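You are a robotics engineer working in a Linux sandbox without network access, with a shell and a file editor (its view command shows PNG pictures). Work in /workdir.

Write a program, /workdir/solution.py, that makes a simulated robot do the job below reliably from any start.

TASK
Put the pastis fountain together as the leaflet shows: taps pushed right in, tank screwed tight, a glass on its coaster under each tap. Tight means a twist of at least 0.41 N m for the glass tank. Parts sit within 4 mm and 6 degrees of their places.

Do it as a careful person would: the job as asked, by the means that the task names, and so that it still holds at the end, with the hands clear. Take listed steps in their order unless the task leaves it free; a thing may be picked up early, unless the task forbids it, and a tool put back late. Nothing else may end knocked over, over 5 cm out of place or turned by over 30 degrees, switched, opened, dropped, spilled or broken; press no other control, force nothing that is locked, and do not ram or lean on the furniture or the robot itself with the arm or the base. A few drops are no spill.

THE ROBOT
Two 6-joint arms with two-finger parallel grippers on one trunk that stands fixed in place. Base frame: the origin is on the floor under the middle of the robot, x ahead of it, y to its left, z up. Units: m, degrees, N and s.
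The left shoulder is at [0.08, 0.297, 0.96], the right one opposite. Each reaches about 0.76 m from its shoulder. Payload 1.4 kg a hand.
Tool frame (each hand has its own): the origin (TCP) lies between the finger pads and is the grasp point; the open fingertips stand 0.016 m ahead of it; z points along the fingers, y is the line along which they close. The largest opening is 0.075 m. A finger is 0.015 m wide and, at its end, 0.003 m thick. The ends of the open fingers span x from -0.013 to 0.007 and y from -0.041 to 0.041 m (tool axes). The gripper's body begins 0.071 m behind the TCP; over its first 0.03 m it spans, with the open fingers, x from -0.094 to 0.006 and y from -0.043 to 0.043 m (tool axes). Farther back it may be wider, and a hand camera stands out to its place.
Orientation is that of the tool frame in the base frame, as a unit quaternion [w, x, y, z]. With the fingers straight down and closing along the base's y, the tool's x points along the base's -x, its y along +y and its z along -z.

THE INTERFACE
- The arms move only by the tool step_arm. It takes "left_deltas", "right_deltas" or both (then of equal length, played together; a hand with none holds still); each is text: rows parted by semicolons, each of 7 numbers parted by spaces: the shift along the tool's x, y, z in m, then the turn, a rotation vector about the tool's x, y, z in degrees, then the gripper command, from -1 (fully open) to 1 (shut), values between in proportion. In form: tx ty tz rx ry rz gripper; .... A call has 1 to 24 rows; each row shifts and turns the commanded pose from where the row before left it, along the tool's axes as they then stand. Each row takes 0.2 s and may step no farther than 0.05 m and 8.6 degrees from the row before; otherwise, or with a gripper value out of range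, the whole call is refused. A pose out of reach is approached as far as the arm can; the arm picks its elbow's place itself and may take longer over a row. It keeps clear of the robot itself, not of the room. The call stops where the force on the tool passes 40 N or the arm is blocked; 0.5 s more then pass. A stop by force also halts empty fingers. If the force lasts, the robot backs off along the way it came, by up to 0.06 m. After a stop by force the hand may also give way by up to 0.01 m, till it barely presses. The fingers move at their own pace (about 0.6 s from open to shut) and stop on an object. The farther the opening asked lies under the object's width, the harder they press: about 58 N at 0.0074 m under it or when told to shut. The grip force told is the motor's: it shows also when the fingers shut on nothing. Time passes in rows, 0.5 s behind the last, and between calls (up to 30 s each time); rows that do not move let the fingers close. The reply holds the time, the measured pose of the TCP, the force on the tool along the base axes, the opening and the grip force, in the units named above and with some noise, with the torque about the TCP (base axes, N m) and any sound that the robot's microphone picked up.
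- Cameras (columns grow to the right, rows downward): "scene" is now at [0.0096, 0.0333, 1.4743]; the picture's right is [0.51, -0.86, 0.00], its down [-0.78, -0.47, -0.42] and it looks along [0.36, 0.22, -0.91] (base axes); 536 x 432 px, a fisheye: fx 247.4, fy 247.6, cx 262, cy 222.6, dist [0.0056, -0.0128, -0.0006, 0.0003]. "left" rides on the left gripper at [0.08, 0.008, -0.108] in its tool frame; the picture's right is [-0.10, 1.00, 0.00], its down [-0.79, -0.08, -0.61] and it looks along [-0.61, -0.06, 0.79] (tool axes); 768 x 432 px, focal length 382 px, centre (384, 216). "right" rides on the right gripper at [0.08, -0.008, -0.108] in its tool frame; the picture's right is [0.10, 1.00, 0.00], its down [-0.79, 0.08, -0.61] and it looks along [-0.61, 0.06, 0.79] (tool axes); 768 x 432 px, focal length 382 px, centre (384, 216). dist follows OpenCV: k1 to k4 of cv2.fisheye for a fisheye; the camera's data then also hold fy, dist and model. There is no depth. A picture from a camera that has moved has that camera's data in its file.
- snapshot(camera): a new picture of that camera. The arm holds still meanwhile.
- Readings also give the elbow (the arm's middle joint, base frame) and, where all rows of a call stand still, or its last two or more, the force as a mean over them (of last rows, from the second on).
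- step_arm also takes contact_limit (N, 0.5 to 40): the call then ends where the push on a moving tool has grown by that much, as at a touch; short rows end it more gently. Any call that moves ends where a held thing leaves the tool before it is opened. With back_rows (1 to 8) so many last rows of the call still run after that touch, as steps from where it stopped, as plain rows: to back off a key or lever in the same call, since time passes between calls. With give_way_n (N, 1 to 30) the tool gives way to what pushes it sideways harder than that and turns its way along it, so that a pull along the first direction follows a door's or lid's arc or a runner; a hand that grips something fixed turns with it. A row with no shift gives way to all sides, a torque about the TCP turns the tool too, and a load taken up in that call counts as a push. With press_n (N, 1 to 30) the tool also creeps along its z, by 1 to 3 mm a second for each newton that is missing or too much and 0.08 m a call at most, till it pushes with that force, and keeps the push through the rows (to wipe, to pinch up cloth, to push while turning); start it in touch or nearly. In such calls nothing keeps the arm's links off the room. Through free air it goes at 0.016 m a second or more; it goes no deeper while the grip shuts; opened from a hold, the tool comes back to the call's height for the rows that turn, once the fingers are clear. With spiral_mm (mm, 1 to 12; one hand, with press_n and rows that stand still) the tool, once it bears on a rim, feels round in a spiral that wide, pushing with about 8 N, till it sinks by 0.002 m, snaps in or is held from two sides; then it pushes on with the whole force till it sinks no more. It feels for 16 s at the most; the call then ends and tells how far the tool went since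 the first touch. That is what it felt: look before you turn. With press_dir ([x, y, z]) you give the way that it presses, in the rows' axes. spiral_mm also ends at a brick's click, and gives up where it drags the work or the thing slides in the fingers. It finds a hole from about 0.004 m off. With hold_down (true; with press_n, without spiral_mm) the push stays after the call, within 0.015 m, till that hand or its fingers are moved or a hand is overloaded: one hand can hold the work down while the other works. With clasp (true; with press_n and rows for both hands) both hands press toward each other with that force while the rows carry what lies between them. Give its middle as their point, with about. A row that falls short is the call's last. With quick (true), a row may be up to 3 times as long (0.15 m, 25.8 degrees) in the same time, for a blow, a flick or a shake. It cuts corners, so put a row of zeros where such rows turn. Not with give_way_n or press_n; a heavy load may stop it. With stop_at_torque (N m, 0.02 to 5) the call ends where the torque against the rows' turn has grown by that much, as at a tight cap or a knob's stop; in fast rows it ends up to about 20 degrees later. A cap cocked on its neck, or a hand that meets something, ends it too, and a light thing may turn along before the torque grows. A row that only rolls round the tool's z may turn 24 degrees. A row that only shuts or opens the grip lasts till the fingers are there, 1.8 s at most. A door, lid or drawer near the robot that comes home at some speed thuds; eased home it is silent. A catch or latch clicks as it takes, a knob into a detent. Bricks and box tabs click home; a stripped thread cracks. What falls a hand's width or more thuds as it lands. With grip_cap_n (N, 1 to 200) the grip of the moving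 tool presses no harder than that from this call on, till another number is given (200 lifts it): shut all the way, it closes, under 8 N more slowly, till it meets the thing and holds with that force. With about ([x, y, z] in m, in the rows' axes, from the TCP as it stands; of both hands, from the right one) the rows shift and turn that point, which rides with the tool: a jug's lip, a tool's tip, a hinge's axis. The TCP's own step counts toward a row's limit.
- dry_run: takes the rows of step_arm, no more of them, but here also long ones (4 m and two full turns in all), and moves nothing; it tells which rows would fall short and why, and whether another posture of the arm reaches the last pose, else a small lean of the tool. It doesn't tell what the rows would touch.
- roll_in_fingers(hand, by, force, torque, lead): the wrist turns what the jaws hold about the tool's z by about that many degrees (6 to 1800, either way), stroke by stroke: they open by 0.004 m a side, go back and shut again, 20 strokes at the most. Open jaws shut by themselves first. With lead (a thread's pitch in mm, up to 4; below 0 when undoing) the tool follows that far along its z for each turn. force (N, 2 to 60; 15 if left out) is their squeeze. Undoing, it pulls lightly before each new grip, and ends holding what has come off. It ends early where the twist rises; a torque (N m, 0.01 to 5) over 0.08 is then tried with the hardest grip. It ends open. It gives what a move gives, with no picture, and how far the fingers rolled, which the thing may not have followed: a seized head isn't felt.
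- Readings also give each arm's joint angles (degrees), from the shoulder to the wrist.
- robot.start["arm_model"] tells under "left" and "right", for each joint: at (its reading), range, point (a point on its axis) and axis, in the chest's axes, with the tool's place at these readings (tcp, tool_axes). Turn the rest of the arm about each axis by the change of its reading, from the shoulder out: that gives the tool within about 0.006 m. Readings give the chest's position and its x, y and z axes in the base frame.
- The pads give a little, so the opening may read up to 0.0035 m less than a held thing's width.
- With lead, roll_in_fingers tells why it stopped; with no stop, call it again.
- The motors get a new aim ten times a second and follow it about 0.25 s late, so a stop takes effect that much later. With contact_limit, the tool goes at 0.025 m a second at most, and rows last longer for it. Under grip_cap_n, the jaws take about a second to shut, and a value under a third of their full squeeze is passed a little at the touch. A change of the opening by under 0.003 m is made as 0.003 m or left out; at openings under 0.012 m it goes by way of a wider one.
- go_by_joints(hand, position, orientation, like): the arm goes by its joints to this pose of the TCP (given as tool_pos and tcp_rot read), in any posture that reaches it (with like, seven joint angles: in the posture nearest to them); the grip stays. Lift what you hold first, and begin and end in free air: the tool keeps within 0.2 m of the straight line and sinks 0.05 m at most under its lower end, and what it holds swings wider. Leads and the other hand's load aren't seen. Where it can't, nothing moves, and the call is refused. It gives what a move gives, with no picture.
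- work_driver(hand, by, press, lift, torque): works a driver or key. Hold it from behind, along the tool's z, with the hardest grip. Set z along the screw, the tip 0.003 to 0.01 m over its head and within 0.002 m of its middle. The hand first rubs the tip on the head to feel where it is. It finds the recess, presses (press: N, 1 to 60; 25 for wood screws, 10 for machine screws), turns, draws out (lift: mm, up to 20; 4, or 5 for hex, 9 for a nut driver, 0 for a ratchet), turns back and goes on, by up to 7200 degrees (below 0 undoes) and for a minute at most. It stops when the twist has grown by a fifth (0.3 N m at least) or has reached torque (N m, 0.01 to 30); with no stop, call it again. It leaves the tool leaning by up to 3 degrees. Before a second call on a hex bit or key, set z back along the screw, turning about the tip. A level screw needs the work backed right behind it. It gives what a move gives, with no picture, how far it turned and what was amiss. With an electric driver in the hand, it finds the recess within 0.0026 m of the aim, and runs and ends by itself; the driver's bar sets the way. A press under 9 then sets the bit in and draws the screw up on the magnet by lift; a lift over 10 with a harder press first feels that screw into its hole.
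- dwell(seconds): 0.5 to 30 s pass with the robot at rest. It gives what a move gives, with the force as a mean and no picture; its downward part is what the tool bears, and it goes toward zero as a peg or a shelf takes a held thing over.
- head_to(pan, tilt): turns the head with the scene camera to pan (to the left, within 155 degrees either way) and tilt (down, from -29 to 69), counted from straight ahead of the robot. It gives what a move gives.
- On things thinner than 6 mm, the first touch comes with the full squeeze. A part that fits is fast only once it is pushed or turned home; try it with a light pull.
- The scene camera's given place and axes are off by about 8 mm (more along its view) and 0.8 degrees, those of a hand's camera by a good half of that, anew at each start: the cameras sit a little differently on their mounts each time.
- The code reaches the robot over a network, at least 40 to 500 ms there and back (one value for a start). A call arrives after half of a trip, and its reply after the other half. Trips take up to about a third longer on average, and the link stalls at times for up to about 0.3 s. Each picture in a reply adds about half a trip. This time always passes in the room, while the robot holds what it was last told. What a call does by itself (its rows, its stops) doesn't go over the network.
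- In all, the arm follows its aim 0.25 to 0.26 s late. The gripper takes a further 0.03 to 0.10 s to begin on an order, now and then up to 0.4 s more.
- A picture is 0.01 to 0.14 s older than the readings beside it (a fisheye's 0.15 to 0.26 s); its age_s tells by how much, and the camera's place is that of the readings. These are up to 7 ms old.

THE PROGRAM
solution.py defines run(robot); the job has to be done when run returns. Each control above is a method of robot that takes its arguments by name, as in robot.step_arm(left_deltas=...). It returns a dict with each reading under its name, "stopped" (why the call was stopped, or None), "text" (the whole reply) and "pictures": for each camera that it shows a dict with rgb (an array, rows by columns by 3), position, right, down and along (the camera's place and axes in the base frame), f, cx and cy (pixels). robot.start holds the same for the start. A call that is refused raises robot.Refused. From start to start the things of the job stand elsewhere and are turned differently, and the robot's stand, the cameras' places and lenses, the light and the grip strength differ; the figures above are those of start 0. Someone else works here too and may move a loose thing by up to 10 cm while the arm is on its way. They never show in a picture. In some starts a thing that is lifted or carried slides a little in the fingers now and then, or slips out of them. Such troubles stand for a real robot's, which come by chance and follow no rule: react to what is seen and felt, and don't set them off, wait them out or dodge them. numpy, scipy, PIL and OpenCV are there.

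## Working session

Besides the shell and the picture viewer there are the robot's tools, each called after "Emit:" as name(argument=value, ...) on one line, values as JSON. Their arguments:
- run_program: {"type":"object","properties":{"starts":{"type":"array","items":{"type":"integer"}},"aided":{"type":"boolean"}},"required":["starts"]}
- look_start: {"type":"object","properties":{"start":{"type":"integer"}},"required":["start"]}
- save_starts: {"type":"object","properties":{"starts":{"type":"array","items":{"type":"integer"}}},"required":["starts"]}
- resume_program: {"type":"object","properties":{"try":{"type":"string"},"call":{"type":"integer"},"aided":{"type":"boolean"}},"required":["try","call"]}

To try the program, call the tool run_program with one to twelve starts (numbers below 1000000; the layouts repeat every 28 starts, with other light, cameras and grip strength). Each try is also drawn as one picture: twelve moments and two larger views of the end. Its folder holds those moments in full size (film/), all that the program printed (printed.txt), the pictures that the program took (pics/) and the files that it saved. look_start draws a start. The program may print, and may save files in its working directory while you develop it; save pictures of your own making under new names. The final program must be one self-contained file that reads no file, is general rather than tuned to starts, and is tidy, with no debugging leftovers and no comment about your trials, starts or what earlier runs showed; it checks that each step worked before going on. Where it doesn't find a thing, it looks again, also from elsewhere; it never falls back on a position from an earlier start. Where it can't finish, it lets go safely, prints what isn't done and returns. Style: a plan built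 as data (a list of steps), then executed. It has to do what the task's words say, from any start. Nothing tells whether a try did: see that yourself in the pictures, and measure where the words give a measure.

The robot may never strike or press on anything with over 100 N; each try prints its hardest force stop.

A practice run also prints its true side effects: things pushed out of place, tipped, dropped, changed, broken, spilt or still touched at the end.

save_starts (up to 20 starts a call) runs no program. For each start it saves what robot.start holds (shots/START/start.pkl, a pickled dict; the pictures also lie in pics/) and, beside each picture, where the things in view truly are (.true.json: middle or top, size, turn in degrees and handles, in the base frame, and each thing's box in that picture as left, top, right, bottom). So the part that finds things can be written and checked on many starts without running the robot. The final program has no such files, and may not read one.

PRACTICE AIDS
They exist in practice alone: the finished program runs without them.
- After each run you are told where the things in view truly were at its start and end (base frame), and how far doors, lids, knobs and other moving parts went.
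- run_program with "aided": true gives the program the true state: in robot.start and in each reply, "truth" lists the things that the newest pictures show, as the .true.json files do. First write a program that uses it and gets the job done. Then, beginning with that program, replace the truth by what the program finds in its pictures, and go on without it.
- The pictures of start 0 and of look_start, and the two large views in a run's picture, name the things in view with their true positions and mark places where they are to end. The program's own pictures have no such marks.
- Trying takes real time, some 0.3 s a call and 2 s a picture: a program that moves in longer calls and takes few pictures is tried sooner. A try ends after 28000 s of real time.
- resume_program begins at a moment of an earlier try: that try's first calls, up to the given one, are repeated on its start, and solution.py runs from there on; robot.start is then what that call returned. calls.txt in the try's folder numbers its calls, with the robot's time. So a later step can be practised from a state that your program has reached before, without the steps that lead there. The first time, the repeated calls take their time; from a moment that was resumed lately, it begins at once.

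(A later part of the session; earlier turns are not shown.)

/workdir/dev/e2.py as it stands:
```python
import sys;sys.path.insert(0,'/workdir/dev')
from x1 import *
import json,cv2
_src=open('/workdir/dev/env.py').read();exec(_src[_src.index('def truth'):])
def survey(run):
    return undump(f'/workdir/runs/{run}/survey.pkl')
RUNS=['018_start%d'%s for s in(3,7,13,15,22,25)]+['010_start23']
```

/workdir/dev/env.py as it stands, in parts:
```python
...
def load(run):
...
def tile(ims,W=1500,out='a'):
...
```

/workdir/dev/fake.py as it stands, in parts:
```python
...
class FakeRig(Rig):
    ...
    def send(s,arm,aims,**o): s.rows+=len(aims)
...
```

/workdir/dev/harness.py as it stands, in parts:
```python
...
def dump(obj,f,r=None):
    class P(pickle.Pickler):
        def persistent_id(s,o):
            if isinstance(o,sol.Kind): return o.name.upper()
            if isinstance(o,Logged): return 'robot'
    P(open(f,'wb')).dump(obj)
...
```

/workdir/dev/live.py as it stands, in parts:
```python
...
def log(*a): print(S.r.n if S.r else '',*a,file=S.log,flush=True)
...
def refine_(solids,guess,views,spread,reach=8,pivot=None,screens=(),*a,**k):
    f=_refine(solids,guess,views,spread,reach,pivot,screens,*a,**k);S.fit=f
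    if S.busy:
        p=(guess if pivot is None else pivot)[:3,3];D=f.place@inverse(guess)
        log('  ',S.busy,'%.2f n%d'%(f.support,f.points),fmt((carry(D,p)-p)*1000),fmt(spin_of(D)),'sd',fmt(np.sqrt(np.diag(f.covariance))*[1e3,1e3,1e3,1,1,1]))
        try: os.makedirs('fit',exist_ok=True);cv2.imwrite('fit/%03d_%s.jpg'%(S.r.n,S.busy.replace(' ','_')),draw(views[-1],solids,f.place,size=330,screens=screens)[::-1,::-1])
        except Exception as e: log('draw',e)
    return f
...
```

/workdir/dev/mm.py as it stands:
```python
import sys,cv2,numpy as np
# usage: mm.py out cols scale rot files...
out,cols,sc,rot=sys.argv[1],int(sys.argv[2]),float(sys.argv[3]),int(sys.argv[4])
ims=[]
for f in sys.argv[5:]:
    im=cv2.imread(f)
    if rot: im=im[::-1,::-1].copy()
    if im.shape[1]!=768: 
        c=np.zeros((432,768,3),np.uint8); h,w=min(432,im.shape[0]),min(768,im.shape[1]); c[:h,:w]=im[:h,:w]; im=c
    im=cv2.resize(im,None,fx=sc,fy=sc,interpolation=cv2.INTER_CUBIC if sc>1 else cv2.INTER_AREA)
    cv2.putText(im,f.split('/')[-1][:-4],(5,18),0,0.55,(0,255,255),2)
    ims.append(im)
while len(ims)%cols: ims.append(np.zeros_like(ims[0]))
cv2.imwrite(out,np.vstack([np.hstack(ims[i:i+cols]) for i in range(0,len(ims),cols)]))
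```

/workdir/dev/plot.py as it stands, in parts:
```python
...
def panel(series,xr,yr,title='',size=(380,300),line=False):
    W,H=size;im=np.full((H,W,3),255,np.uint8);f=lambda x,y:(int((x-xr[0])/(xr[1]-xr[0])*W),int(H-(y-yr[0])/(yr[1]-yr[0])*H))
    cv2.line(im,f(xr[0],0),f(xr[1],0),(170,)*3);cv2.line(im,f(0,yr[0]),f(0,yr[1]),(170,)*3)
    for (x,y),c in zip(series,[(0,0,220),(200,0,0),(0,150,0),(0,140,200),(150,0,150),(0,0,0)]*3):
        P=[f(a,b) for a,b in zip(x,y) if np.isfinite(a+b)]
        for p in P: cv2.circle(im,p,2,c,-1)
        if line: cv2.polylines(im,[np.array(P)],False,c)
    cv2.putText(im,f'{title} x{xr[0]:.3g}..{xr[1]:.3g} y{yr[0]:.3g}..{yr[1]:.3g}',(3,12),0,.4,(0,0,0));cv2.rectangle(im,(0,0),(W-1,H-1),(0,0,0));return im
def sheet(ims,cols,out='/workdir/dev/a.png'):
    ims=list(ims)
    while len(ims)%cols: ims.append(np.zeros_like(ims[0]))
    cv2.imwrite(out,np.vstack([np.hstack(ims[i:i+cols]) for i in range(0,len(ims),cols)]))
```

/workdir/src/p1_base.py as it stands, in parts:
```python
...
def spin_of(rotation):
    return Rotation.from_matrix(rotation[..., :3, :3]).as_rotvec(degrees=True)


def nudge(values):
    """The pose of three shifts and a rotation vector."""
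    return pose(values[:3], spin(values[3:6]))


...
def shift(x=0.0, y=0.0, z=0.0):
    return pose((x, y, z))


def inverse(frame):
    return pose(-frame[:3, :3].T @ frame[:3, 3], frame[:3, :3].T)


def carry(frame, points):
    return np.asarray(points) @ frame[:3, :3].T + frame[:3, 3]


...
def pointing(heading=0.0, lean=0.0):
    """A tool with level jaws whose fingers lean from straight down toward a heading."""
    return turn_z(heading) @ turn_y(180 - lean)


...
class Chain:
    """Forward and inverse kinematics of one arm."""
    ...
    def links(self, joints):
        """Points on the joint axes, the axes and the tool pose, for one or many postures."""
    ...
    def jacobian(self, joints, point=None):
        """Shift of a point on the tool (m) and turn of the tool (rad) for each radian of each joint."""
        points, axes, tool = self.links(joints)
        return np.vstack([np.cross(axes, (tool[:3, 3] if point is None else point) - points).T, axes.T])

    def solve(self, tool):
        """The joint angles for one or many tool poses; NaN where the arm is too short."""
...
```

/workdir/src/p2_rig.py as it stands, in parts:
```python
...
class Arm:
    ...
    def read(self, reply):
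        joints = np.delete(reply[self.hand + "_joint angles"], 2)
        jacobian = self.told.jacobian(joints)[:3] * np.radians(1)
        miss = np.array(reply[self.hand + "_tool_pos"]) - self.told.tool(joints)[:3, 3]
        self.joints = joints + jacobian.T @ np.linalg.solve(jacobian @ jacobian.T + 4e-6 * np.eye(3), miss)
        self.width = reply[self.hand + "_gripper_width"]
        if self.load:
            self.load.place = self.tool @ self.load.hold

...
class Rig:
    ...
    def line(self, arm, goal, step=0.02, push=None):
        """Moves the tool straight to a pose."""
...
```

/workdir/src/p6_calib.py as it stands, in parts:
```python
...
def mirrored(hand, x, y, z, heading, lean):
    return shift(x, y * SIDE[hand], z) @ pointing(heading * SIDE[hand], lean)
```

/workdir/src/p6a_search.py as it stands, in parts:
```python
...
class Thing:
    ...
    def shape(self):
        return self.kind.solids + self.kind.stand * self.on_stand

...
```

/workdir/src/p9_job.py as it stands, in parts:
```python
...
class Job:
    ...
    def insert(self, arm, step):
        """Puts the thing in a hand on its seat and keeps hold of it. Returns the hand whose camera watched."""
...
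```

```bash
cd /workdir && cut -c1-190 runs/019_start1/log.txt | head -75
```

```text
62 surveyed glass 1 | block 1 | glass 2 | seal 1 | tap 2 | tank 1 | tap 2 | coaster 1 | lid 2 | foot 2 | sieve 3 | coaster 1
CHECKPOINT survey call 63
63 STEP foot clock 148 real 270
64   take foot left grip 1 lean 30 [0.535 0.138 0.809] tilt 1
67    refit foot 0.72 n399 [0.2 -1.6 1.9] [-0.1 -0.1 -0.2] sd [0.4 0.1 0.4 0.1 0.1 0.1]
69    settle 1 [-0.5 -0.0 -0.8] [0.0 0.0 -0.0]
70    shut w 11.9 59N
72    held foot 0.65 n541 [0.9 -0.0 1.4] [-0.1 -0.7 -0.2] sd [0.2 0.1 0.3 0.1 0.1 0.1]
78    refit foot 0.77 n331 [1.3 -0.2 -0.2] [-1.2 -1.7 0.1] sd [0.1 0.6 0.6 0.1 0.1 0.1]
CHECKPOINT foot call 79
79 STEP far coaster clock 186 real 342
79   take coaster left grip 0 lean 10 [0.427 0.350 0.748] tilt 1
82    refit coaster 0.76 n341 [1.0 1.5 0.1] [0.2 -0.4 -0.0] sd [0.2 0.1 0.3 0.3 0.3 2.0]
85    settle 2 [0.3 0.3 0.9] [-0.3 -0.1 0.1]
86    shut w 57.1 17N
88    held coaster 0.68 n318 [0.3 -0.0 -0.7] [0.2 -0.1 -0.0] sd [0.1 0.1 0.2 0.4 0.2 1.9]
90    held coaster 0.66 n318 [-0.2 0.1 0.3] [0.0 0.2 0.0] sd [0.1 0.1 0.2 0.4 0.2 1.9]
90    refit foot 0.45 n482 [0.9 -1.3 0.6] [-0.1 -0.0 0.2] sd [0.1 0.1 0.1 0.1 0.0 0.1]
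97    settle 6 [-0.4 0.1 1.4] [0.1 -0.1 -0.1]
98    held coaster 0.68 n318 [-0.1 0.0 0.1] [0.0 0.1 -0.0] sd [0.1 0.1 0.2 0.4 0.2 1.9]
98    refit foot 0.43 n495 [-0.2 -0.3 -0.1] [-0.1 -0.1 -0.2] sd [0.1 0.1 0.1 0.1 0.0 0.1]
98    offset out 8.5 aside 0.8 turn 0.3 true [-0.7 1.4 10.5] tilt 1/1
102    held coaster 0.70 n317 [-0.0 -0.0 0.0] [0.2 0.4 -0.0] sd [0.1 0.1 0.2 0.4 0.2 1.9]
102    refit foot 0.46 n481 [0.1 1.0 0.5] [0.0 0.1 0.0] sd [0.1 0.1 0.1 0.1 0.0 0.1]
102    offset out 1.0 aside 0.2 turn 0.2 true [0.3 0.4 3.5] tilt 1/1
105    refit foot 0.54 n631 [-0.4 -1.3 -0.2] [0.0 0.1 -0.2] sd [0.1 0.1 0.1 0.0 0.0 0.1]
105    refit coaster 0.72 n338 [-0.6 -1.0 -0.1] [0.1 -0.1 0.0] sd [0.2 0.1 0.3 0.3 0.3 2.0]
105    offset out 1.1 aside 0.3 turn 0.2 true [0.3 0.4 3.5] tilt 1/1
CHECKPOINT far coaster call 106
106 STEP near coaster clock 227 real 420
107   take coaster right grip 0 lean 30 [0.419 -0.009 0.748] tilt 1
110    refit coaster 0.59 n298 [1.0 5.3 -1.0] [0.9 -0.1 -0.1] sd [0.3 0.3 0.3 0.2 0.2 2.0]
116    settle 4 [-0.6 -0.0 -0.6] [-0.2 0.3 0.1]
117    shut w 55.4 17N
119    held coaster 0.52 n284 [0.2 0.0 1.3] [0.4 -0.2 -0.0] sd [0.2 0.1 0.4 0.9 0.2 1.6]
121    held coaster 0.51 n286 [0.0 -0.0 -0.0] [-0.1 -0.1 0.0] sd [0.2 0.1 0.3 0.9 0.2 1.6]
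121    refit foot 0.55 n473 [-0.5 5.3 1.6] [0.8 0.1 0.2] sd [0.1 0.1 0.2 0.1 0.1 0.1]
128    settle 6 [-0.1 -0.6 -0.5] [0.0 -0.0 -0.0]
129    held coaster 0.50 n285 [-0.1 -0.0 0.0] [0.0 0.0 -0.0] sd [0.2 0.1 0.3 0.9 0.2 1.6]
129    refit foot 0.53 n502 [0.7 -0.3 0.1] [0.1 0.0 -0.1] sd [0.1 0.1 0.1 0.1 0.1 0.1]
129    offset out 6.5 aside 1.1 turn 0.1 true [0.7 -1.4 7.5] tilt 1/1
134    settle 5 [-0.1 0.1 0.4] [0.1 0.1 0.0]
135    held coaster 0.50 n285 [0.0 0.0 -0.0] [0.0 -0.0 0.0] sd [0.2 0.1 0.3 0.9 0.2 1.6]
135    refit foot 0.53 n496 [0.7 -0.6 0.1] [0.0 -0.0 -0.1] sd [0.1 0.1 0.1 0.1 0.1 0.1]
135    offset out 7.3 aside 1.0 turn 0.1 true [0.7 0.6 8.5] tilt 1/1
139    held coaster 0.57 n286 [-0.8 -0.6 0.4] [-0.1 0.2 -0.0] sd [0.2 0.1 0.3 0.9 0.2 1.6]
139    refit foot 0.54 n483 [0.6 1.6 0.6] [-0.7 -0.2 -0.0] sd [0.1 0.1 0.1 0.1 0.1 0.1]
139    offset out 0.6 aside 3.1 turn 0.6 true [0.7 -0.4 1.5] tilt 1/1
141    held coaster 0.49 n286 [0.8 0.5 -0.4] [0.1 -0.2 0.0] sd [0.2 0.1 0.3 0.9 0.2 1.6]
141    refit foot 0.55 n505 [-0.9 0.6 -0.0] [0.1 0.2 0.2] sd [0.1 0.1 0.1 0.1 0.1 0.1]
145    settle 3 [0.0 -0.3 -0.2] [0.1 -0.0 -0.0]
146    held coaster 0.49 n285 [0.1 0.1 -0.1] [0.0 0.0 -0.0] sd [0.2 0.1 0.3 0.9 0.2 1.6]
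146    refit foot 0.54 n492 [1.0 -2.8 -0.4] [0.7 0.0 -0.3] sd [0.1 0.1 0.1 0.1 0.1 0.1]
146    offset out 7.4 aside 2.0 turn 0.5 true [0.7 1.6 8.5] tilt 1/1
152    settle 6 [-0.6 -2.3 -1.6] [-0.7 0.2 -0.3]
153    held coaster 0.51 n284 [-0.4 -0.2 0.2] [-0.0 0.1 -0.0] sd [0.2 0.1 0.3 0.9 0.2 1.6]
153    refit foot 0.54 n504 [0.1 0.1 0.7] [-0.0 -0.1 -0.1] sd [0.1 0.1 0.1 0.1 0.1 0.1]
153    offset out 5.1 aside 2.9 turn 0.8 true [0.7 -2.4 5.5] tilt 1/1
156    settle 3 [-0.1 0.0 -0.5] [-0.1 0.1 -0.1]
157    held coaster 0.48 n285 [0.3 0.2 -0.2] [0.1 -0.1 0.0] sd [0.2 0.1 0.3 0.9 0.2 1.6]
157    refit foot 0.54 n503 [-0.5 0.2 -0.3] [-0.0 0.0 0.0] sd [0.1 0.1 0.1 0.1 0.1 0.1]
157    offset out 6.6 aside 0.8 turn 0.1 true [2.7 -0.4 7.5] tilt 1/1
161    held coaster 0.50 n285 [-0.2 -0.2 0.1] [-0.0 0.1 -0.0] sd [0.2 0.1 0.3 0.9 0.2 1.6]
161    refit foot 0.54 n499 [1.3 1.3 0.1] [-0.6 0.0 0.1] sd [0.1 0.1 0.1 0.1 0.1 0.1]
161    offset out 3.8 aside 3.3 turn 0.6 true [-0.3 -1.4 5.5] tilt 1/1
163    held coaster 0.47 n286 [0.6 0.4 -0.4] [0.1 -0.2 0.0] sd [0.2 0.1 0.3 0.9 0.2 1.6]
163    refit foot 0.55 n482 [-1.0 -1.0 0.3] [0.5 -0.1 0.1] sd [0.1 0.1 0.1 0.1 0.1 0.1]
170    settle 6 [-0.8 1.2 1.2] [0.3 -0.1 0.1]
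171    held coaster 0.49 n286 [0.0 0.1 -0.0] [0.0 -0.0 -0.0] sd [0.2 0.1 0.3 0.9 0.2 1.6]
171    refit foot 0.54 n497 [-0.4 2.1 -0.4] [-0.6 0.0 0.0] sd [0.1 0.1 0.1 0.1 0.1 0.1]
171    offset out 8.3 aside 0.5 turn 0.9 true [1.7 -0.4 9.5] tilt 1/1
175    held coaster 0.53 n285 [-1.0 -0.7 0.6] [-0.2 0.3 -0.0] sd [0.2 0.1 0.3 0.9 0.2 1.6]
175    refit foot 0.54 n500 [1.1 -1.0 0.1] [0.0 0.0 -0.2] sd [0.1 0.1 0.1 0.1 0.1 0.1]
175    offset out 2.5 aside 2.4 turn 0.5 true [1.7 -1.4 3.5] tilt 1/1
Traceback (most recent call last):
```

```bash
cd /workdir && cat > dev/fits.py <<'E'
import sys,glob,cv2,numpy as np
run=sys.argv[1];I=[]
for n in sys.argv[2:]:
    for f in sorted(glob.glob(f'/workdir/runs/{run}/fit/{int(n):03d}_*.jpg')):
        im=cv2.imread(f);im=cv2.copyMakeBorder(im,14,0,0,4,0);cv2.putText(im,f.split('/')[-1][:-4],(2,11),0,.42,(0,255,255));I.append(im)
rows=[[]]
for i in I:
    if rows[-1] and sum(j.shape[1] for j in rows[-1])+i.shape[1]>1360: rows.append([])
    rows[-1].append(i)
O=[np.hstack([cv2.copyMakeBorder(i,0,max(j.shape[0] for j in r)-i.shape[0],0,0,0) for i in r]) for r in rows];W=max(o.shape[1] for o in O)
cv2.imwrite('/workdir/dev/a.png',np.vstack([cv2.copyMakeBorder(o,0,0,0,W-o.shape[1],0) for o in O]))
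E
python3 dev/fits.py 019_start1 105 135 139 161; ls runs/019_start1/pics | sed -n '50,56p'; python3 dev/mm.py dev/b.png 2 0.9 1 runs/019_start1/pics/*139_*.png runs/019_start4/pics/*143_*.png 2>&1 | tail -1
```

```text
059_right.png
061_right.json
061_right.png
064_right.json
064_right.png
066_right.json
066_right.png
TypeError: 'NoneType' object is not subscriptable
```

View /workdir/dev/a.png

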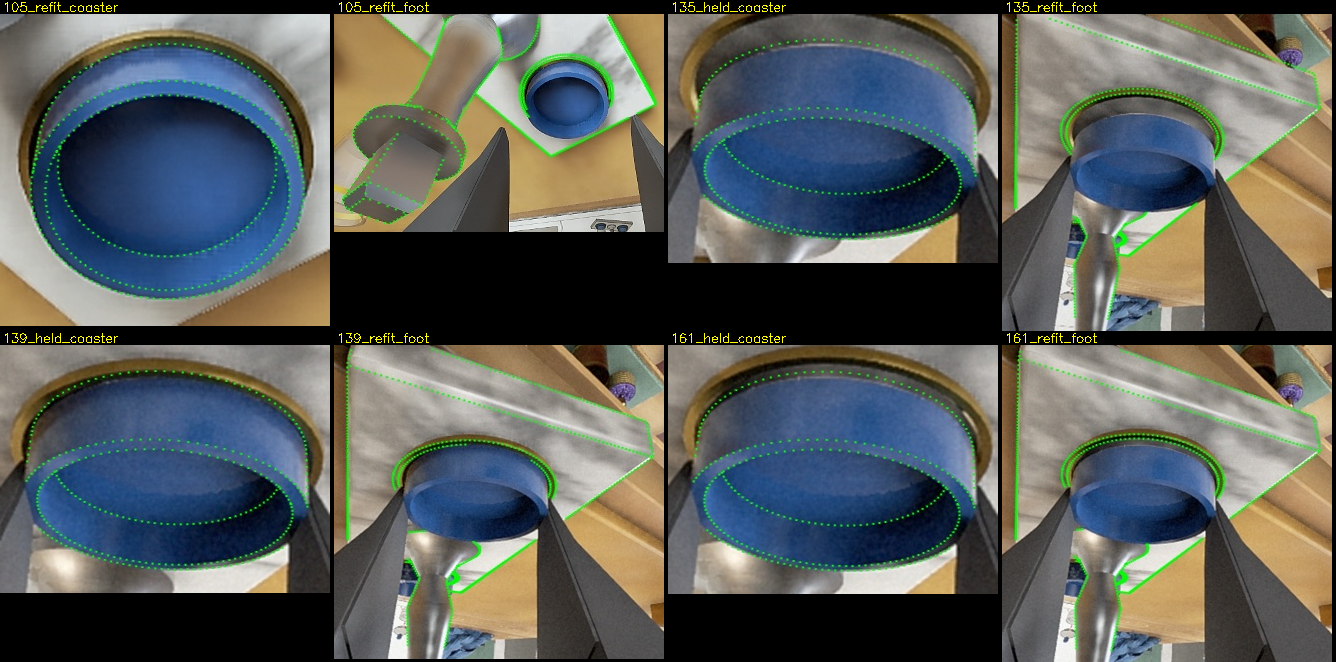

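```bash
cd /workdir && sed -i 's/screens=screens)\[::-1,::-1\])/screens=screens))/' dev/live.py && cat > dev/jl.py <<'E'
from e2 import *
def moves(run):
    L=pickle.load(open(f'/workdir/runs/{run}/log.pkl','rb'));A={h:Arm(h,L[0][2]) for h in HANDS};out=[]
    for i,(n,k,r) in enumerate(L[1:],1):
        if 'left_joint angles' not in r: continue
        for h,a in A.items():
            q0=a.joints.copy();a0=a.told.solve(a.aim);a.read(r)
            if h+'_deltas' in k:
                P=[]
                for row in k[h+'_deltas'].split(';'):
                    a.aim=a.aim@nudge(np.array(row.split(),float)[:6]);P.append(a.aim)
                out.append(types.SimpleNamespace(i=i,h=h,q0=q0,a0=a0,aims=a.told.solve(np.array(P)),q=a.joints.copy(),clock=r['clock'],w=a.width,grip='grip_cap_n' in k,F=np.array(r[h+'_force'])))
                if r['stopped']: return out
    return out
if __name__=='__main__':
    f=lambda x:' '.join('%5.2f'%v for v in x)
    for m in moves(sys.argv[1]):
        if int(sys.argv[2])<=m.i<=int(sys.argv[3]): print(m.i,m.h[0],'%2d'%len(m.aims),'lead',f(m.aims[-1]-m.q0),'| mv',f(m.q-m.q0),'| lag',f(m.aims[-1]-m.q),'' if len(m.aims)<4 else '\n        q'+f(m.q))
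E
cd dev; python3 jl.py 019_start1 140 174; python3 jl.py 019_start4 221 231
```

```text
140 r  3 lead  0.35 -1.40 -2.62  3.13  0.95 -0.41 | mv  0.12 -0.12 -2.00  3.11  0.70 -0.10 | lag  0.24 -1.28 -0.62  0.03  0.26 -0.31 
142 r  2 lead  0.20 -1.14  0.74 -1.37 -0.91 -0.33 | mv  0.19 -0.11  0.50 -0.69 -0.30 -0.00 | lag  0.01 -1.02  0.24 -0.67 -0.62 -0.32 
143 r  1 lead -0.28 -0.13 -0.36 -0.94 -0.47 -0.02 | mv -0.16  0.12  0.06 -0.16 -0.21  0.00 | lag -0.12 -0.26 -0.42 -0.78 -0.25 -0.02 
144 r  1 lead -0.08 -0.75 -0.83 -0.65  0.13 -0.04 | mv  0.05 -0.09 -0.36 -0.07  0.12  0.09 | lag -0.14 -0.66 -0.47 -0.57  0.01 -0.13 
145 r  1 lead -0.21 -0.02  0.42 -0.28 -0.26 -0.33 | mv -0.16 -0.00  0.32 -0.16 -0.11 -0.09 | lag -0.05 -0.02  0.10 -0.12 -0.14 -0.24 
147 r  1 lead -0.39 -0.89  0.42 -0.21 -0.61  0.38 | mv -0.09  0.04 -0.06  0.11 -0.40  0.20 | lag -0.30 -0.93  0.49 -0.32 -0.20  0.18 
148 r  1 lead -0.38 -1.00  0.48 -0.34  0.28 -0.26 | mv -0.06 -0.01  0.29 -0.11  0.42 -0.10 | lag -0.32 -0.99  0.19 -0.23 -0.13 -0.15 
149 r  1 lead -0.34 -1.20 -0.23 -0.40 -0.68  0.11 | mv -0.17  0.01 -0.05  0.05 -0.71  0.11 | lag -0.17 -1.22 -0.18 -0.45  0.03  0.00 
150 r  1 lead -0.07 -1.25 -0.16 -0.46  0.74 -0.31 | mv  0.06 -0.24  0.06 -0.24  0.41 -0.11 | lag -0.14 -1.01 -0.21 -0.22  0.33 -0.20 
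151 r  1 lead -0.20 -0.52  0.53 -0.58 -0.02  0.03 | mv -0.04  0.08  0.53 -0.35 -0.12  0.01 | lag -0.16 -0.60 -0.00 -0.23  0.10  0.02 
152 r  1 lead -0.11 -1.30 -0.92  0.10  0.39 -0.03 | mv  0.03 -0.08 -0.04  0.34  0.49  0.10 | lag -0.14 -1.22 -0.88 -0.24 -0.10 -0.13 
154 r  1 lead -0.08 -1.07 -0.86 -0.94 -0.54 -0.21 | mv -0.04  0.02 -0.21 -0.12 -0.19 -0.10 | lag -0.04 -1.10 -0.65 -0.82 -0.36 -0.11 
155 r  1 lead  0.01 -1.02 -0.35 -0.77 -0.21  0.14 | mv  0.08 -0.05 -0.00 -0.58  0.01  0.10 | lag -0.07 -0.97 -0.35 -0.19 -0.22  0.04 
156 r  1 lead -0.16 -0.94  0.10  0.48 -0.24 -0.22 | mv -0.02 -0.05  0.23  0.11 -0.03  0.01 | lag -0.14 -0.89 -0.14  0.37 -0.21 -0.22 
158 r  3 lead -0.10  0.73  0.87 -1.89 -0.58 -0.26 | mv -0.00  0.14  0.21 -1.16 -0.40 -0.10 | lag -0.10  0.59  0.67 -0.73 -0.19 -0.16 
159 r  3 lead -0.11  0.26  0.15  1.05 -0.27 -0.08 | mv  0.04 -0.01  0.14  0.93  0.02 -0.01 | lag -0.15  0.27  0.01  0.12 -0.29 -0.07 
160 r  3 lead -0.11 -0.47 -0.29  0.08 -0.13 -0.08 | mv -0.06 -0.06  0.03  0.11 -0.02  0.00 | lag -0.05 -0.41 -0.32 -0.02 -0.12 -0.08 
162 r  3 lead  0.21 -1.59 -2.75  2.58  0.88 -0.58 | mv  0.01 -0.17 -2.30  2.69  0.53 -0.31 | lag  0.19 -1.41 -0.45 -0.11  0.36 -0.27 
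164 r  2 lead  0.15 -1.52  2.59 -3.14 -0.78  0.59 | mv  0.08 -0.46  1.88 -2.09 -0.52  0.21 | lag  0.07 -1.06  0.71 -1.04 -0.25  0.39 
165 r  1 lead -0.26  0.40  0.96 -1.37  0.42  0.03 | mv -0.20  0.15  0.90 -1.02  0.10  0.00 | lag -0.06  0.25  0.06 -0.35  0.32  0.03 
166 r  1 lead  0.18 -0.66 -0.91  0.04  0.32 -0.03 | mv  0.13 -0.13 -0.50  0.51  0.12 -0.11 | lag  0.05 -0.53 -0.41 -0.47  0.20  0.08 
167 r  1 lead -0.08  0.28  0.55 -1.07 -0.06  0.35 | mv  0.00  0.09  0.65 -0.75 -0.10  0.10 | lag -0.08  0.19 -0.10 -0.31  0.04  0.26 
168 r  1 lead -0.07 -0.66 -1.10  0.29  0.32  0.03 | mv  0.07 -0.08 -0.54  0.56  0.18  0.11 | lag -0.14 -0.58 -0.56 -0.27  0.14 -0.08 
169 r  1 lead -0.24  0.23  0.29 -0.78 -0.23 -0.29 | mv -0.21  0.09  0.01 -0.09 -0.20 -0.10 | lag -0.03  0.13  0.28 -0.69 -0.04 -0.19 
170 r  1 lead  0.19 -0.06  0.01 -0.31  0.32  0.01 | mv  0.27 -0.06 -0.00  0.08  0.11  0.10 | lag -0.09  0.00  0.01 -0.39  0.22 -0.09 
172 r  3 lead  0.27  1.94 -2.03  0.37  0.90 -0.46 | mv  0.07  1.36 -1.37  0.34  0.41 -0.01 | lag  0.20  0.58 -0.66  0.03  0.49 -0.46 
173 r  3 lead -0.09  0.41  0.30  0.70 -0.12 -0.04 | mv -0.12  0.01  0.08  0.48 -0.13  0.01 | lag  0.03  0.40  0.22  0.22  0.00 -0.04 
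174 r  3 lead -0.09 -0.32 -0.14 -0.26  0.03 -0.03 | mv -0.10 -0.03 -0.03  0.18 -0.00  0.00 | lag  0.01 -0.29 -0.11 -0.45  0.03 -0.04 
221 l  1 lead -0.27 -1.32 -0.01 -0.08 -0.50 -0.41 | mv -0.09 -0.18  0.01 -0.01 -0.20 -0.00 | lag -0.18 -1.14 -0.02 -0.07 -0.30 -0.41 
222 l 13 lead 23.16 18.25 -9.01 -27.68  0.48 29.24 | mv 23.43 17.49 -8.73 -27.13  0.99 28.90 | lag -0.27  0.76 -0.28 -0.55 -0.51  0.35 
        q37.02 61.56 47.87 47.18 61.89 -46.70
224 l  4 lead  2.06  7.93 -6.30 -3.03  0.82  2.54 | mv  1.79  7.18 -6.17 -2.25  0.70  2.21 | lag  0.27  0.75 -0.14 -0.78  0.12  0.33 
        q38.81 68.75 41.70 44.94 62.59 -44.49
225 l  1 lead  0.25  0.62  1.17 -0.84 -0.58  0.01 | mv  0.01 -0.07  1.06 -1.07 -0.29 -0.01 | lag  0.24  0.69  0.11  0.23 -0.28  0.02 
226 l  1 lead  0.26 -0.44 -0.89  0.93 -0.16  0.22 | mv -0.01  0.08 -0.97  1.15 -0.00  0.01 | lag  0.26 -0.51  0.08 -0.21 -0.16  0.21 
227 l  1 lead  0.34  0.56  1.02 -0.96  0.07  0.03 | mv  0.04  0.03  0.31 -0.61 -0.01  0.10 | lag  0.31  0.52  0.71 -0.35  0.08 -0.06 
228 l  1 lead  0.33  0.06  0.34  0.18 -0.01 -0.25 | mv  0.04  0.15 -0.71  1.16  0.03 -0.11 | lag  0.29 -0.10  1.05 -0.98 -0.04 -0.14 
229 l  1 lead  0.32  0.52  1.48 -1.88  0.02 -0.08 | mv  0.00 -0.04  0.18 -1.10 -0.00  0.00 | lag  0.32  0.56  1.30 -0.79  0.02 -0.08 
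230 l  1 lead  0.33  0.33  1.47 -0.03 -0.04  0.03 | mv  0.07  0.38  0.21  1.02 -0.02  0.01 | lag  0.27 -0.05  1.26 -1.06 -0.02  0.02 
231 l  1 lead  0.27 -0.05  1.26 -1.06 -0.02  0.02 | mv -0.00 -0.03  0.15 -0.28  0.00  0.00 | lag  0.27 -0.02  1.11 -0.78 -0.02  0.02 
```

```bash
cd /workdir/dev && cat plot.py | head -20; cat > j2.py <<'E'
from jl import *
from plot import panel,sheet
R=['019_start4','019_start1','018_start3','018_start7','018_start13','018_start15','018_start22','018_start25']
M={r:moves(r) for r in R};pickle.dump(M,open('/tmp/moves.pkl','wb'))
C={h:Chain(h,[0,0,.96]) for h in HANDS}
def grav(m):
    P,A,T=C[m.h].links(m.q);masses=[(1,(P[1]+P[2])/2,1.0),(2,(P[2]+P[3])/2,.9),(3,P[4],.4),(5,carry(T,[-.03,0,-.1]),.7)]
    return np.array([sum(A[j]@np.cross(c-P[j],[0,0,-9.81*w]) for k,c,w in masses if k>=j) for j in range(6)])
for r in R:
  for h in HANDS:
    row=[]
    for j in range(6):
        D=[]
        for m in M[r]:
            if m.h==h and len(m.aims)>=4 and m.w>.07:
                d=np.diff(m.aims[-3:,j])
                if abs(m.q[j]-m.q0[j])>2 and d[0]*d[1]>0 and abs(d).min()>.1: D.append((np.sign(d[1]),m.aims[-1,j]-m.q[j],grav(m)[j]))
        D=np.array(D);p,n=D[D[:,0]>0,1],D[D[:,0]<0,1];row.append('%5.2f(%.2f) %5.2f(%.2f)'%(n.mean(),n.std(),p.mean(),p.std()))
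    print(r[4:],h[0],'|'.join(row))
for j in range(6):
    D=[]
    for r in R:
        for m in M[r]:
            if len(m.aims)>=4 and m.w>.07:
                d=np.diff(m.aims[-3:,j])
                if abs(m.q[j]-m.q0[j])>2 and d[0]*d[1]>0 and abs(d).min()>.1: D.append((np.sign(d[1]),m.aims[-1,j]-m.q[j],grav(m)[j],d[1]))
    D=np.array(D);s,l,g,v=D.T;X=np.c_[np.ones(len(s)),g,s,s*abs(g),v];c=np.linalg.lstsq(X,l,rcond=None)[0];print(j,len(s),'g %.1f..%.1f'%(g.min(),g.max()),'const,g,f0,fg,v',np.round(c,3).tolist(),'rms %.2f'%(X@c-l).std())
E
python3 j2.py
```

```text
import cv2,numpy as np
def panel(series,xr,yr,title='',size=(380,300),line=False):
    W,H=size;im=np.full((H,W,3),255,np.uint8);f=lambda x,y:(int((x-xr[0])/(xr[1]-xr[0])*W),int(H-(y-yr[0])/(yr[1]-yr[0])*H))
    cv2.line(im,f(xr[0],0),f(xr[1],0),(170,)*3);cv2.line(im,f(0,yr[0]),f(0,yr[1]),(170,)*3)
    for (x,y),c in zip(series,[(0,0,220),(200,0,0),(0,150,0),(0,140,200),(150,0,150),(0,0,0)]*3):
        P=[f(a,b) for a,b in zip(x,y) if np.isfinite(a+b)]
        for p in P: cv2.circle(im,p,2,c,-1)
        if line: cv2.polylines(im,[np.array(P)],False,c)
    cv2.putText(im,f'{title} x{xr[0]:.3g}..{xr[1]:.3g} y{yr[0]:.3g}..{yr[1]:.3g}',(3,12),0,.4,(0,0,0));cv2.rectangle(im,(0,0),(W-1,H-1),(0,0,0));return im
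def sheet(ims,cols,out='/workdir/dev/a.png'):
    ims=list(ims)
    while len(ims)%cols: ims.append(np.zeros_like(ims[0]))
    cv2.imwrite(out,np.vstack([np.hstack(ims[i:i+cols]) for i in range(0,len(ims),cols)]))
start4 l -0.22(0.12)  0.29(0.09)|-0.84(0.21)  0.64(0.21)|-0.32(0.26)  0.63(0.33)|-0.64(0.20)  0.18(0.24)|-0.38(0.16)  0.41(0.19)|-0.37(0.15)  0.49(0.08)
start4 r -0.16(0.07)  0.15(0.07)|-0.84(0.32)  0.54(0.27)|-0.50(0.31)  0.58(0.22)|-0.41(0.39)  0.24(0.19)|-0.47(0.19)  0.47(0.06)|-0.44(0.14)  0.29(0.21)
start1 l -0.19(0.13)  0.30(0.09)|-0.75(0.45)  0.58(0.12)|-0.69(0.27)  0.23(0.20)|-0.40(0.27)  0.32(0.30)|-0.30(0.13)  0.54(0.14)|-0.32(0.14)  0.39(0.10)
start1 r -0.24(0.17)  0.15(0.12)|-0.65(0.14)  0.53(0.21)|-0.62(0.32)  0.25(0.24)|-0.27(0.16)  0.36(0.18)|-0.38(0.10)  0.29(0.21)|-0.51(0.14)  0.47(0.18)
start3 l -0.28(0.08)  0.34(0.05)|-0.26(0.07)  0.86(0.23)|-0.75(0.35)  0.30(0.10)|-0.55(0.31)  0.55(0.22)|-0.52(0.09)  0.47(0.14)|-0.42(0.09)  0.41(0.06)
start3 r -0.27(0.11)  0.35(0.06)|-0.48(0.20)  0.61(0.28)|-0.56(0.41)  0.16(0.38)|-0.52(0.33)  0.63(0.28)|-0.58(0.07)  0.52(0.16)|-0.48(0.09)  0.57(0.15)
start7 l -0.32(0.14)  0.30(0.07)|-0.52(0.26)  0.66(0.28)|-0.59(0.27)  0.34(0.36)|-0.52(0.09)  0.29(0.24)|-0.25(0.12)  0.47(0.05)|-0.34(0.19)  0.40(0.09)
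start7 r -0.13(0.08)  0.37(0.07)|-0.78(0.25)  0.61(0.26)|-0.58(0.43)  0.86(0.03)|-0.55(0.15)  0.28(0.29)|-0.52(0.11)  0.57(0.07)|-0.35(0.19)  0.64(0.15)
start13 l -0.26(0.01)  0.34(0.07)|-0.37(0.18)  0.77(0.23)|-0.65(0.42)  0.48(0.19)|-0.33(0.37)  0.15(0.24)|-0.32(0.06)  0.36(0.15)|-0.42(0.13)  0.55(0.11)
start13 r -0.25(0.25)  0.17(0.11)|-0.19(0.20)  0.67(0.18)|-0.51(0.39)  0.06(0.32)|-0.35(0.23)  0.38(0.31)|-0.50(0.13)  0.58(0.11)|-0.51(0.27)  0.41(0.20)
start15 l -0.25(0.08)  0.31(0.15)|-0.74(0.06)  0.50(0.20)|-0.35(0.46)  0.47(0.18)|-0.54(0.33)  0.30(0.25)|-0.39(0.19)  0.40(0.09)|-0.37(0.14)  0.41(0.27)
start15 r -0.26(0.19)  0.22(0.13)|-0.27(0.13)  0.74(0.26)|-0.76(0.33)  0.31(0.21)|-0.42(0.33)  0.55(0.20)|-0.38(0.11)  0.34(0.11)|-0.38(0.22)  0.53(0.29)
start22 l -0.28(0.08)  0.26(0.08)|-0.50(0.06)  0.76(0.25)|-0.80(0.20)  0.25(0.19)|-0.26(0.10)  0.55(0.10)|-0.47(0.07)  0.50(0.11)|-0.40(0.18)  0.46(0.11)
start22 r -0.44(0.04)  0.19(0.10)|-0.53(0.31)  0.79(0.22)|-1.01(0.46)  0.49(0.18)|-0.36(0.22)  0.66(0.31)|-0.69(0.13)  0.47(0.13)|-0.41(0.18)  0.61(0.17)
start25 l -0.18(0.27)  0.26(0.11)|-0.24(0.04)  0.68(0.24)|-0.81(0.39)  0.15(0.05)|-0.49(0.13)  0.65(0.22)|-0.36(0.11)  0.41(0.05)|-0.47(0.23)  0.38(0.25)
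start25 r -0.24(0.27)  0.36(0.06)|-0.15(0.10)  0.72(0.24)|-0.79(0.50) -0.10(0.55)|-0.03(0.35)  0.46(0.35)|-0.50(0.10)  0.54(0.05)|-0.33(0.16)  0.46(0.30)
0 181 g 0.0..0.0 const,g,f0,fg,v [0.01, 0.0, 0.263, 0.0, -0.014] rms 0.14
1 197 g 2.3..9.5 const,g,f0,fg,v [0.136, -0.035, 0.131, 0.088, 0.049] rms 0.25
2 225 g 2.4..4.6 const,g,f0,fg,v [-0.349, 0.055, 0.516, -0.025, 0.063] rms 0.39
3 210 g -0.3..0.7 const,g,f0,fg,v [-0.029, 0.107, 0.384, 0.108, 0.016] rms 0.30
4 158 g -0.1..0.1 const,g,f0,fg,v [0.007, 0.489, 0.343, 0.815, 0.13] rms 0.15
5 235 g -0.0..0.0 const,g,f0,fg,v [0.001, -3.311, 0.328, 6.145, 0.065] rms 0.18
```

```bash
cd /workdir/dev && cat > j3.py <<'E'
from jl import *
_s=open('j2.py').read();exec(_s[_s.index('C={'):_s.index('for r in R:')])
M=pickle.load(open('/tmp/moves.pkl','rb'));keys=[(r,h) for r in M for h in HANDS]
rows=[];y=[];tag=[]
for r in M:
    for m in M[r]:
        if len(m.aims)>=4 and m.w>.07:
            Ji=np.linalg.inv(C[m.h].jacobian(m.q,np.array([.33,.3*SIDE[m.h],.97])));g=grav(m)
            for j in range(6):
                d=np.diff(m.aims[-3:,j])
                if abs(m.q[j]-m.q0[j])>2 and d[0]*d[1]>0 and abs(d).min()>.1:
                    x=np.zeros(24+7*len(keys));s=np.sign(d[1]);x[4*j:4*j+4]=[s,s*abs(g[j])*(j in(1,2,3)),g[j]*(j in(1,2,3)),d[1]];k=24+7*keys.index((r,m.h))
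                    x[k:k+6]=Ji[j]*([np.degrees(.001)]*3+[1]*3);x[k+6]=s*FRICTION[j];rows.append(x);y.append(m.aims[-1,j]-m.q[j]);tag.append(j)
X=np.array(rows);y=np.array(y);tag=np.array(tag)
P=np.r_[np.full(24,.01),np.tile([.002]*3+[.05]*3+[1],len(keys))]
c=np.linalg.solve(X.T@X+np.diag(P),X.T@y);e=y-X@c
for j in range(6): print(j,'f0,fg,g,v',np.round(c[4*j:4*j+4],3).tolist(),'rms %.2f'%e[tag==j].std())
for i,(r,h) in enumerate(keys):
    st=pickle.load(open(f'/workdir/runs/{r}/log.pkl','rb'))[0][2];a=Arm(h,st)
    print(r,h,c[24+7*i:31+7*i],'start rot',spin_of(a.aim@inverse(pointing())),np.array(st[h+'_tool_pos']))
E
python3 j3.py
```

```text
0 f0,fg,g,v [0.268, 0.0, 0.0, -0.01] rms 0.13
1 f0,fg,g,v [0.228, 0.075, -0.017, 0.018] rms 0.22
2 f0,fg,g,v [0.438, -0.001, -0.036, 0.058] rms 0.32
3 f0,fg,g,v [0.391, 0.115, 0.155, 0.01] rms 0.25
4 f0,fg,g,v [0.36, 0.0, 0.0, 0.132] rms 0.14
5 f0,fg,g,v [0.333, 0.0, 0.0, 0.066] rms 0.19
019_start4 left [-0.23 -0.21 -1.16 -0.01 -0.01 -0.03 -0.02] start rot [0.76 0.17 0.23] [0.25 0.48 0.97]
019_start4 right [ 0.51 -0.31 -0.04  0.01 -0.22  0.08 -0.04] start rot [ 0.88 -0.36  0.26] [ 0.31 -0.13  0.97]
019_start1 left [ 0.02  0.21  0.22  0.14 -0.02 -0.09 -0.06] start rot [0.87 0.05 0.34] [0.25 0.48 0.97]
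019_start1 right [ 0.28 -0.23  0.31  0.03 -0.1  -0.02 -0.1 ] start rot [-0.25 -0.37  0.39] [ 0.31 -0.13  0.99]
018_start3 left [ 0.11 -0.2  -0.54 -0.    0.14 -0.    0.09] start rot [0.39 0.3  0.28] [0.28 0.44 0.97]
018_start3 right [-0.83  0.54  0.24  0.03  0.09 -0.03  0.11] start rot [-0.87  0.95  0.26] [ 0.34 -0.19  0.97]
018_start7 left [ 0.64  0.25 -0.44  0.11 -0.09  0.03 -0.07] start rot [ 0.11 -0.37 -0.16] [0.29 0.17 1.02]
018_start7 right [ 0.08  0.05 -0.65 -0.13 -0.06  0.17  0.15] start rot [-0.06 -0.38  0.31] [ 0.27 -0.06  0.97]
018_start13 left [ 0.24 -0.51 -0.78 -0.02  0.06  0.03 -0.04] start rot [0.82 0.2  0.24] [0.22 0.5  1.  ]
018_start13 right [-0.22 -0.87 -0.5  -0.14  0.16  0.03 -0.09] start rot [-0.16 -0.42  0.28] [ 0.27 -0.06  0.97]
018_start15 left [-0.21  0.39 -0.47  0.1  -0.02 -0.15 -0.06] start rot [-0.53 -0.13 -0.3 ] [0.31 0.13 0.97]
018_start15 right [ 0.36 -0.03 -0.34  0.01  0.08 -0.1   0.01] start rot [ 0.61 -0.12  0.17] [ 0.3  -0.15  0.97]
018_start22 left [0.3  0.17 0.1  0.06 0.05 0.04 0.03] start rot [ 0.76 -0.04  0.29] [0.25 0.48 1.03]
018_start22 right [ 0.22 -0.59  0.68  0.02 -0.04 -0.1   0.24] start rot [-0.94  0.22 -0.55] [ 0.28 -0.45  0.97]
018_start25 left [ 0.07 -0.12  0.08 -0.01  0.11 -0.05 -0.01] start rot [0.5  0.34 0.28] [0.29 0.43 0.97]
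018_start25 right [ 0.13  0.73  0.19  0.02  0.12 -0.1  -0.12] start rot [0.4  0.1  0.11] [ 0.31 -0.24  0.99]
```

```bash
cd /workdir && cat > solution.py <<'E'
import sys;sys.path.insert(0,'/workdir/dev')
from x1 import *
@wrapped
def run(r):
    rig=Rig(r);rig.line(rig.arms['right'],mirrored('right',*PARKED),.03);a=rig.arms['left']
    rig.line(a,shift(.54,.15,.95)@pointing(-20,30),.03);q=a.told.solve(a.aim)
    path=np.r_[np.arange(0,2.5,.15),np.arange(2.5,-2.5,-.15),np.arange(-2.5,2.5,.15)]
    for x in path: rig.send(a,[q+x*np.array([.6,1,-1,1,1,1])])
E

```

```text
(no output)
```

Emit:
run_program(starts=[4], aided=true)

```text
start 4: the program ran to its end; ended at 81 s after 87 calls; force stops 0; side effects: none; picture: runs/020_start4/film.png
truly, at the start (base frame, m): fountain foot middle [0.502, 0.121, 0.811], turned -1.0 degrees; blue coaster middle [0.355, 0.297, 0.749], turned -34.0 degrees; blue coaster middle [0.354, -0.006, 0.749], turned -134.0 degrees; pastis glass middle [0.512, 0.292, 0.779], turned -18.0 degrees; pastis glass middle [0.502, -0.007, 0.779], turned -90.0 degrees; tap block middle [0.465, 0.606, 0.762], turned -38.0 degrees; little tap middle [0.402, -0.11, 0.771], turned -90.0 degrees; little tap middle [0.482, -0.11, 0.771], turned -90.0 degrees; rubber seal middle [0.402, 0.535, 0.754], turned -90.0 degrees; fountain lid middle [0.336, -0.264, 0.758], turned -6.0 degrees; glass tank middle [0.507, 0.485, 0.792], turned -90.0 degrees; yellow parts board middle [0.517, 0.175, 0.749], turned -90.0 degrees
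truly, at the end (base frame, m): fountain foot middle [0.502, 0.121, 0.811], turned -1.0 degrees; blue coaster middle [0.355, 0.297, 0.749], turned -34.0 degrees; blue coaster middle [0.354, -0.006, 0.749], turned -134.0 degrees; pastis glass middle [0.512, 0.292, 0.779], turned -18.0 degrees; pastis glass middle [0.502, -0.007, 0.779], turned -90.0 degrees; tap block middle [0.465, 0.606, 0.762], turned -38.0 degrees; little tap middle [0.402, -0.11, 0.771], turned -90.0 degrees; little tap middle [0.482, -0.11, 0.771], turned -90.0 degrees; rubber seal middle [0.402, 0.535, 0.754], turned -90.0 degrees; ice sieve middle [0.545, -0.28, 0.759], turned 1.0 degrees; fountain lid middle [0.336, -0.264, 0.758], turned -6.0 degrees; glass tank middle [0.507, 0.485, 0.792], turned -90.0 degrees; yellow parts board middle [0.517, 0.175, 0.749], turned -90.0 degrees; pastis fountain leaflet middle [0.797, 0.201, 0.863], turned -89.0 degrees
```

```bash
cd /workdir/dev && cat > j4.py <<'E'
from jl import *
from plot import panel,sheet
M=[m for m in moves('020_start4') if len(m.aims)==1];A=np.array([m.aims[0] for m in M]);Q=np.array([m.q for m in M]);c=A[0];print(c)
sheet([panel([(A[:,j]-c[j],Q[:,j]-c[j])],(-2.7,2.7),(-2.7,2.7),'j%d'%j,(400,400),True) for j in range(6)],3)
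E
python3 j4.py
```

```text
[17.33 34.88 68.47 46.27 88.96 -2.12]
```

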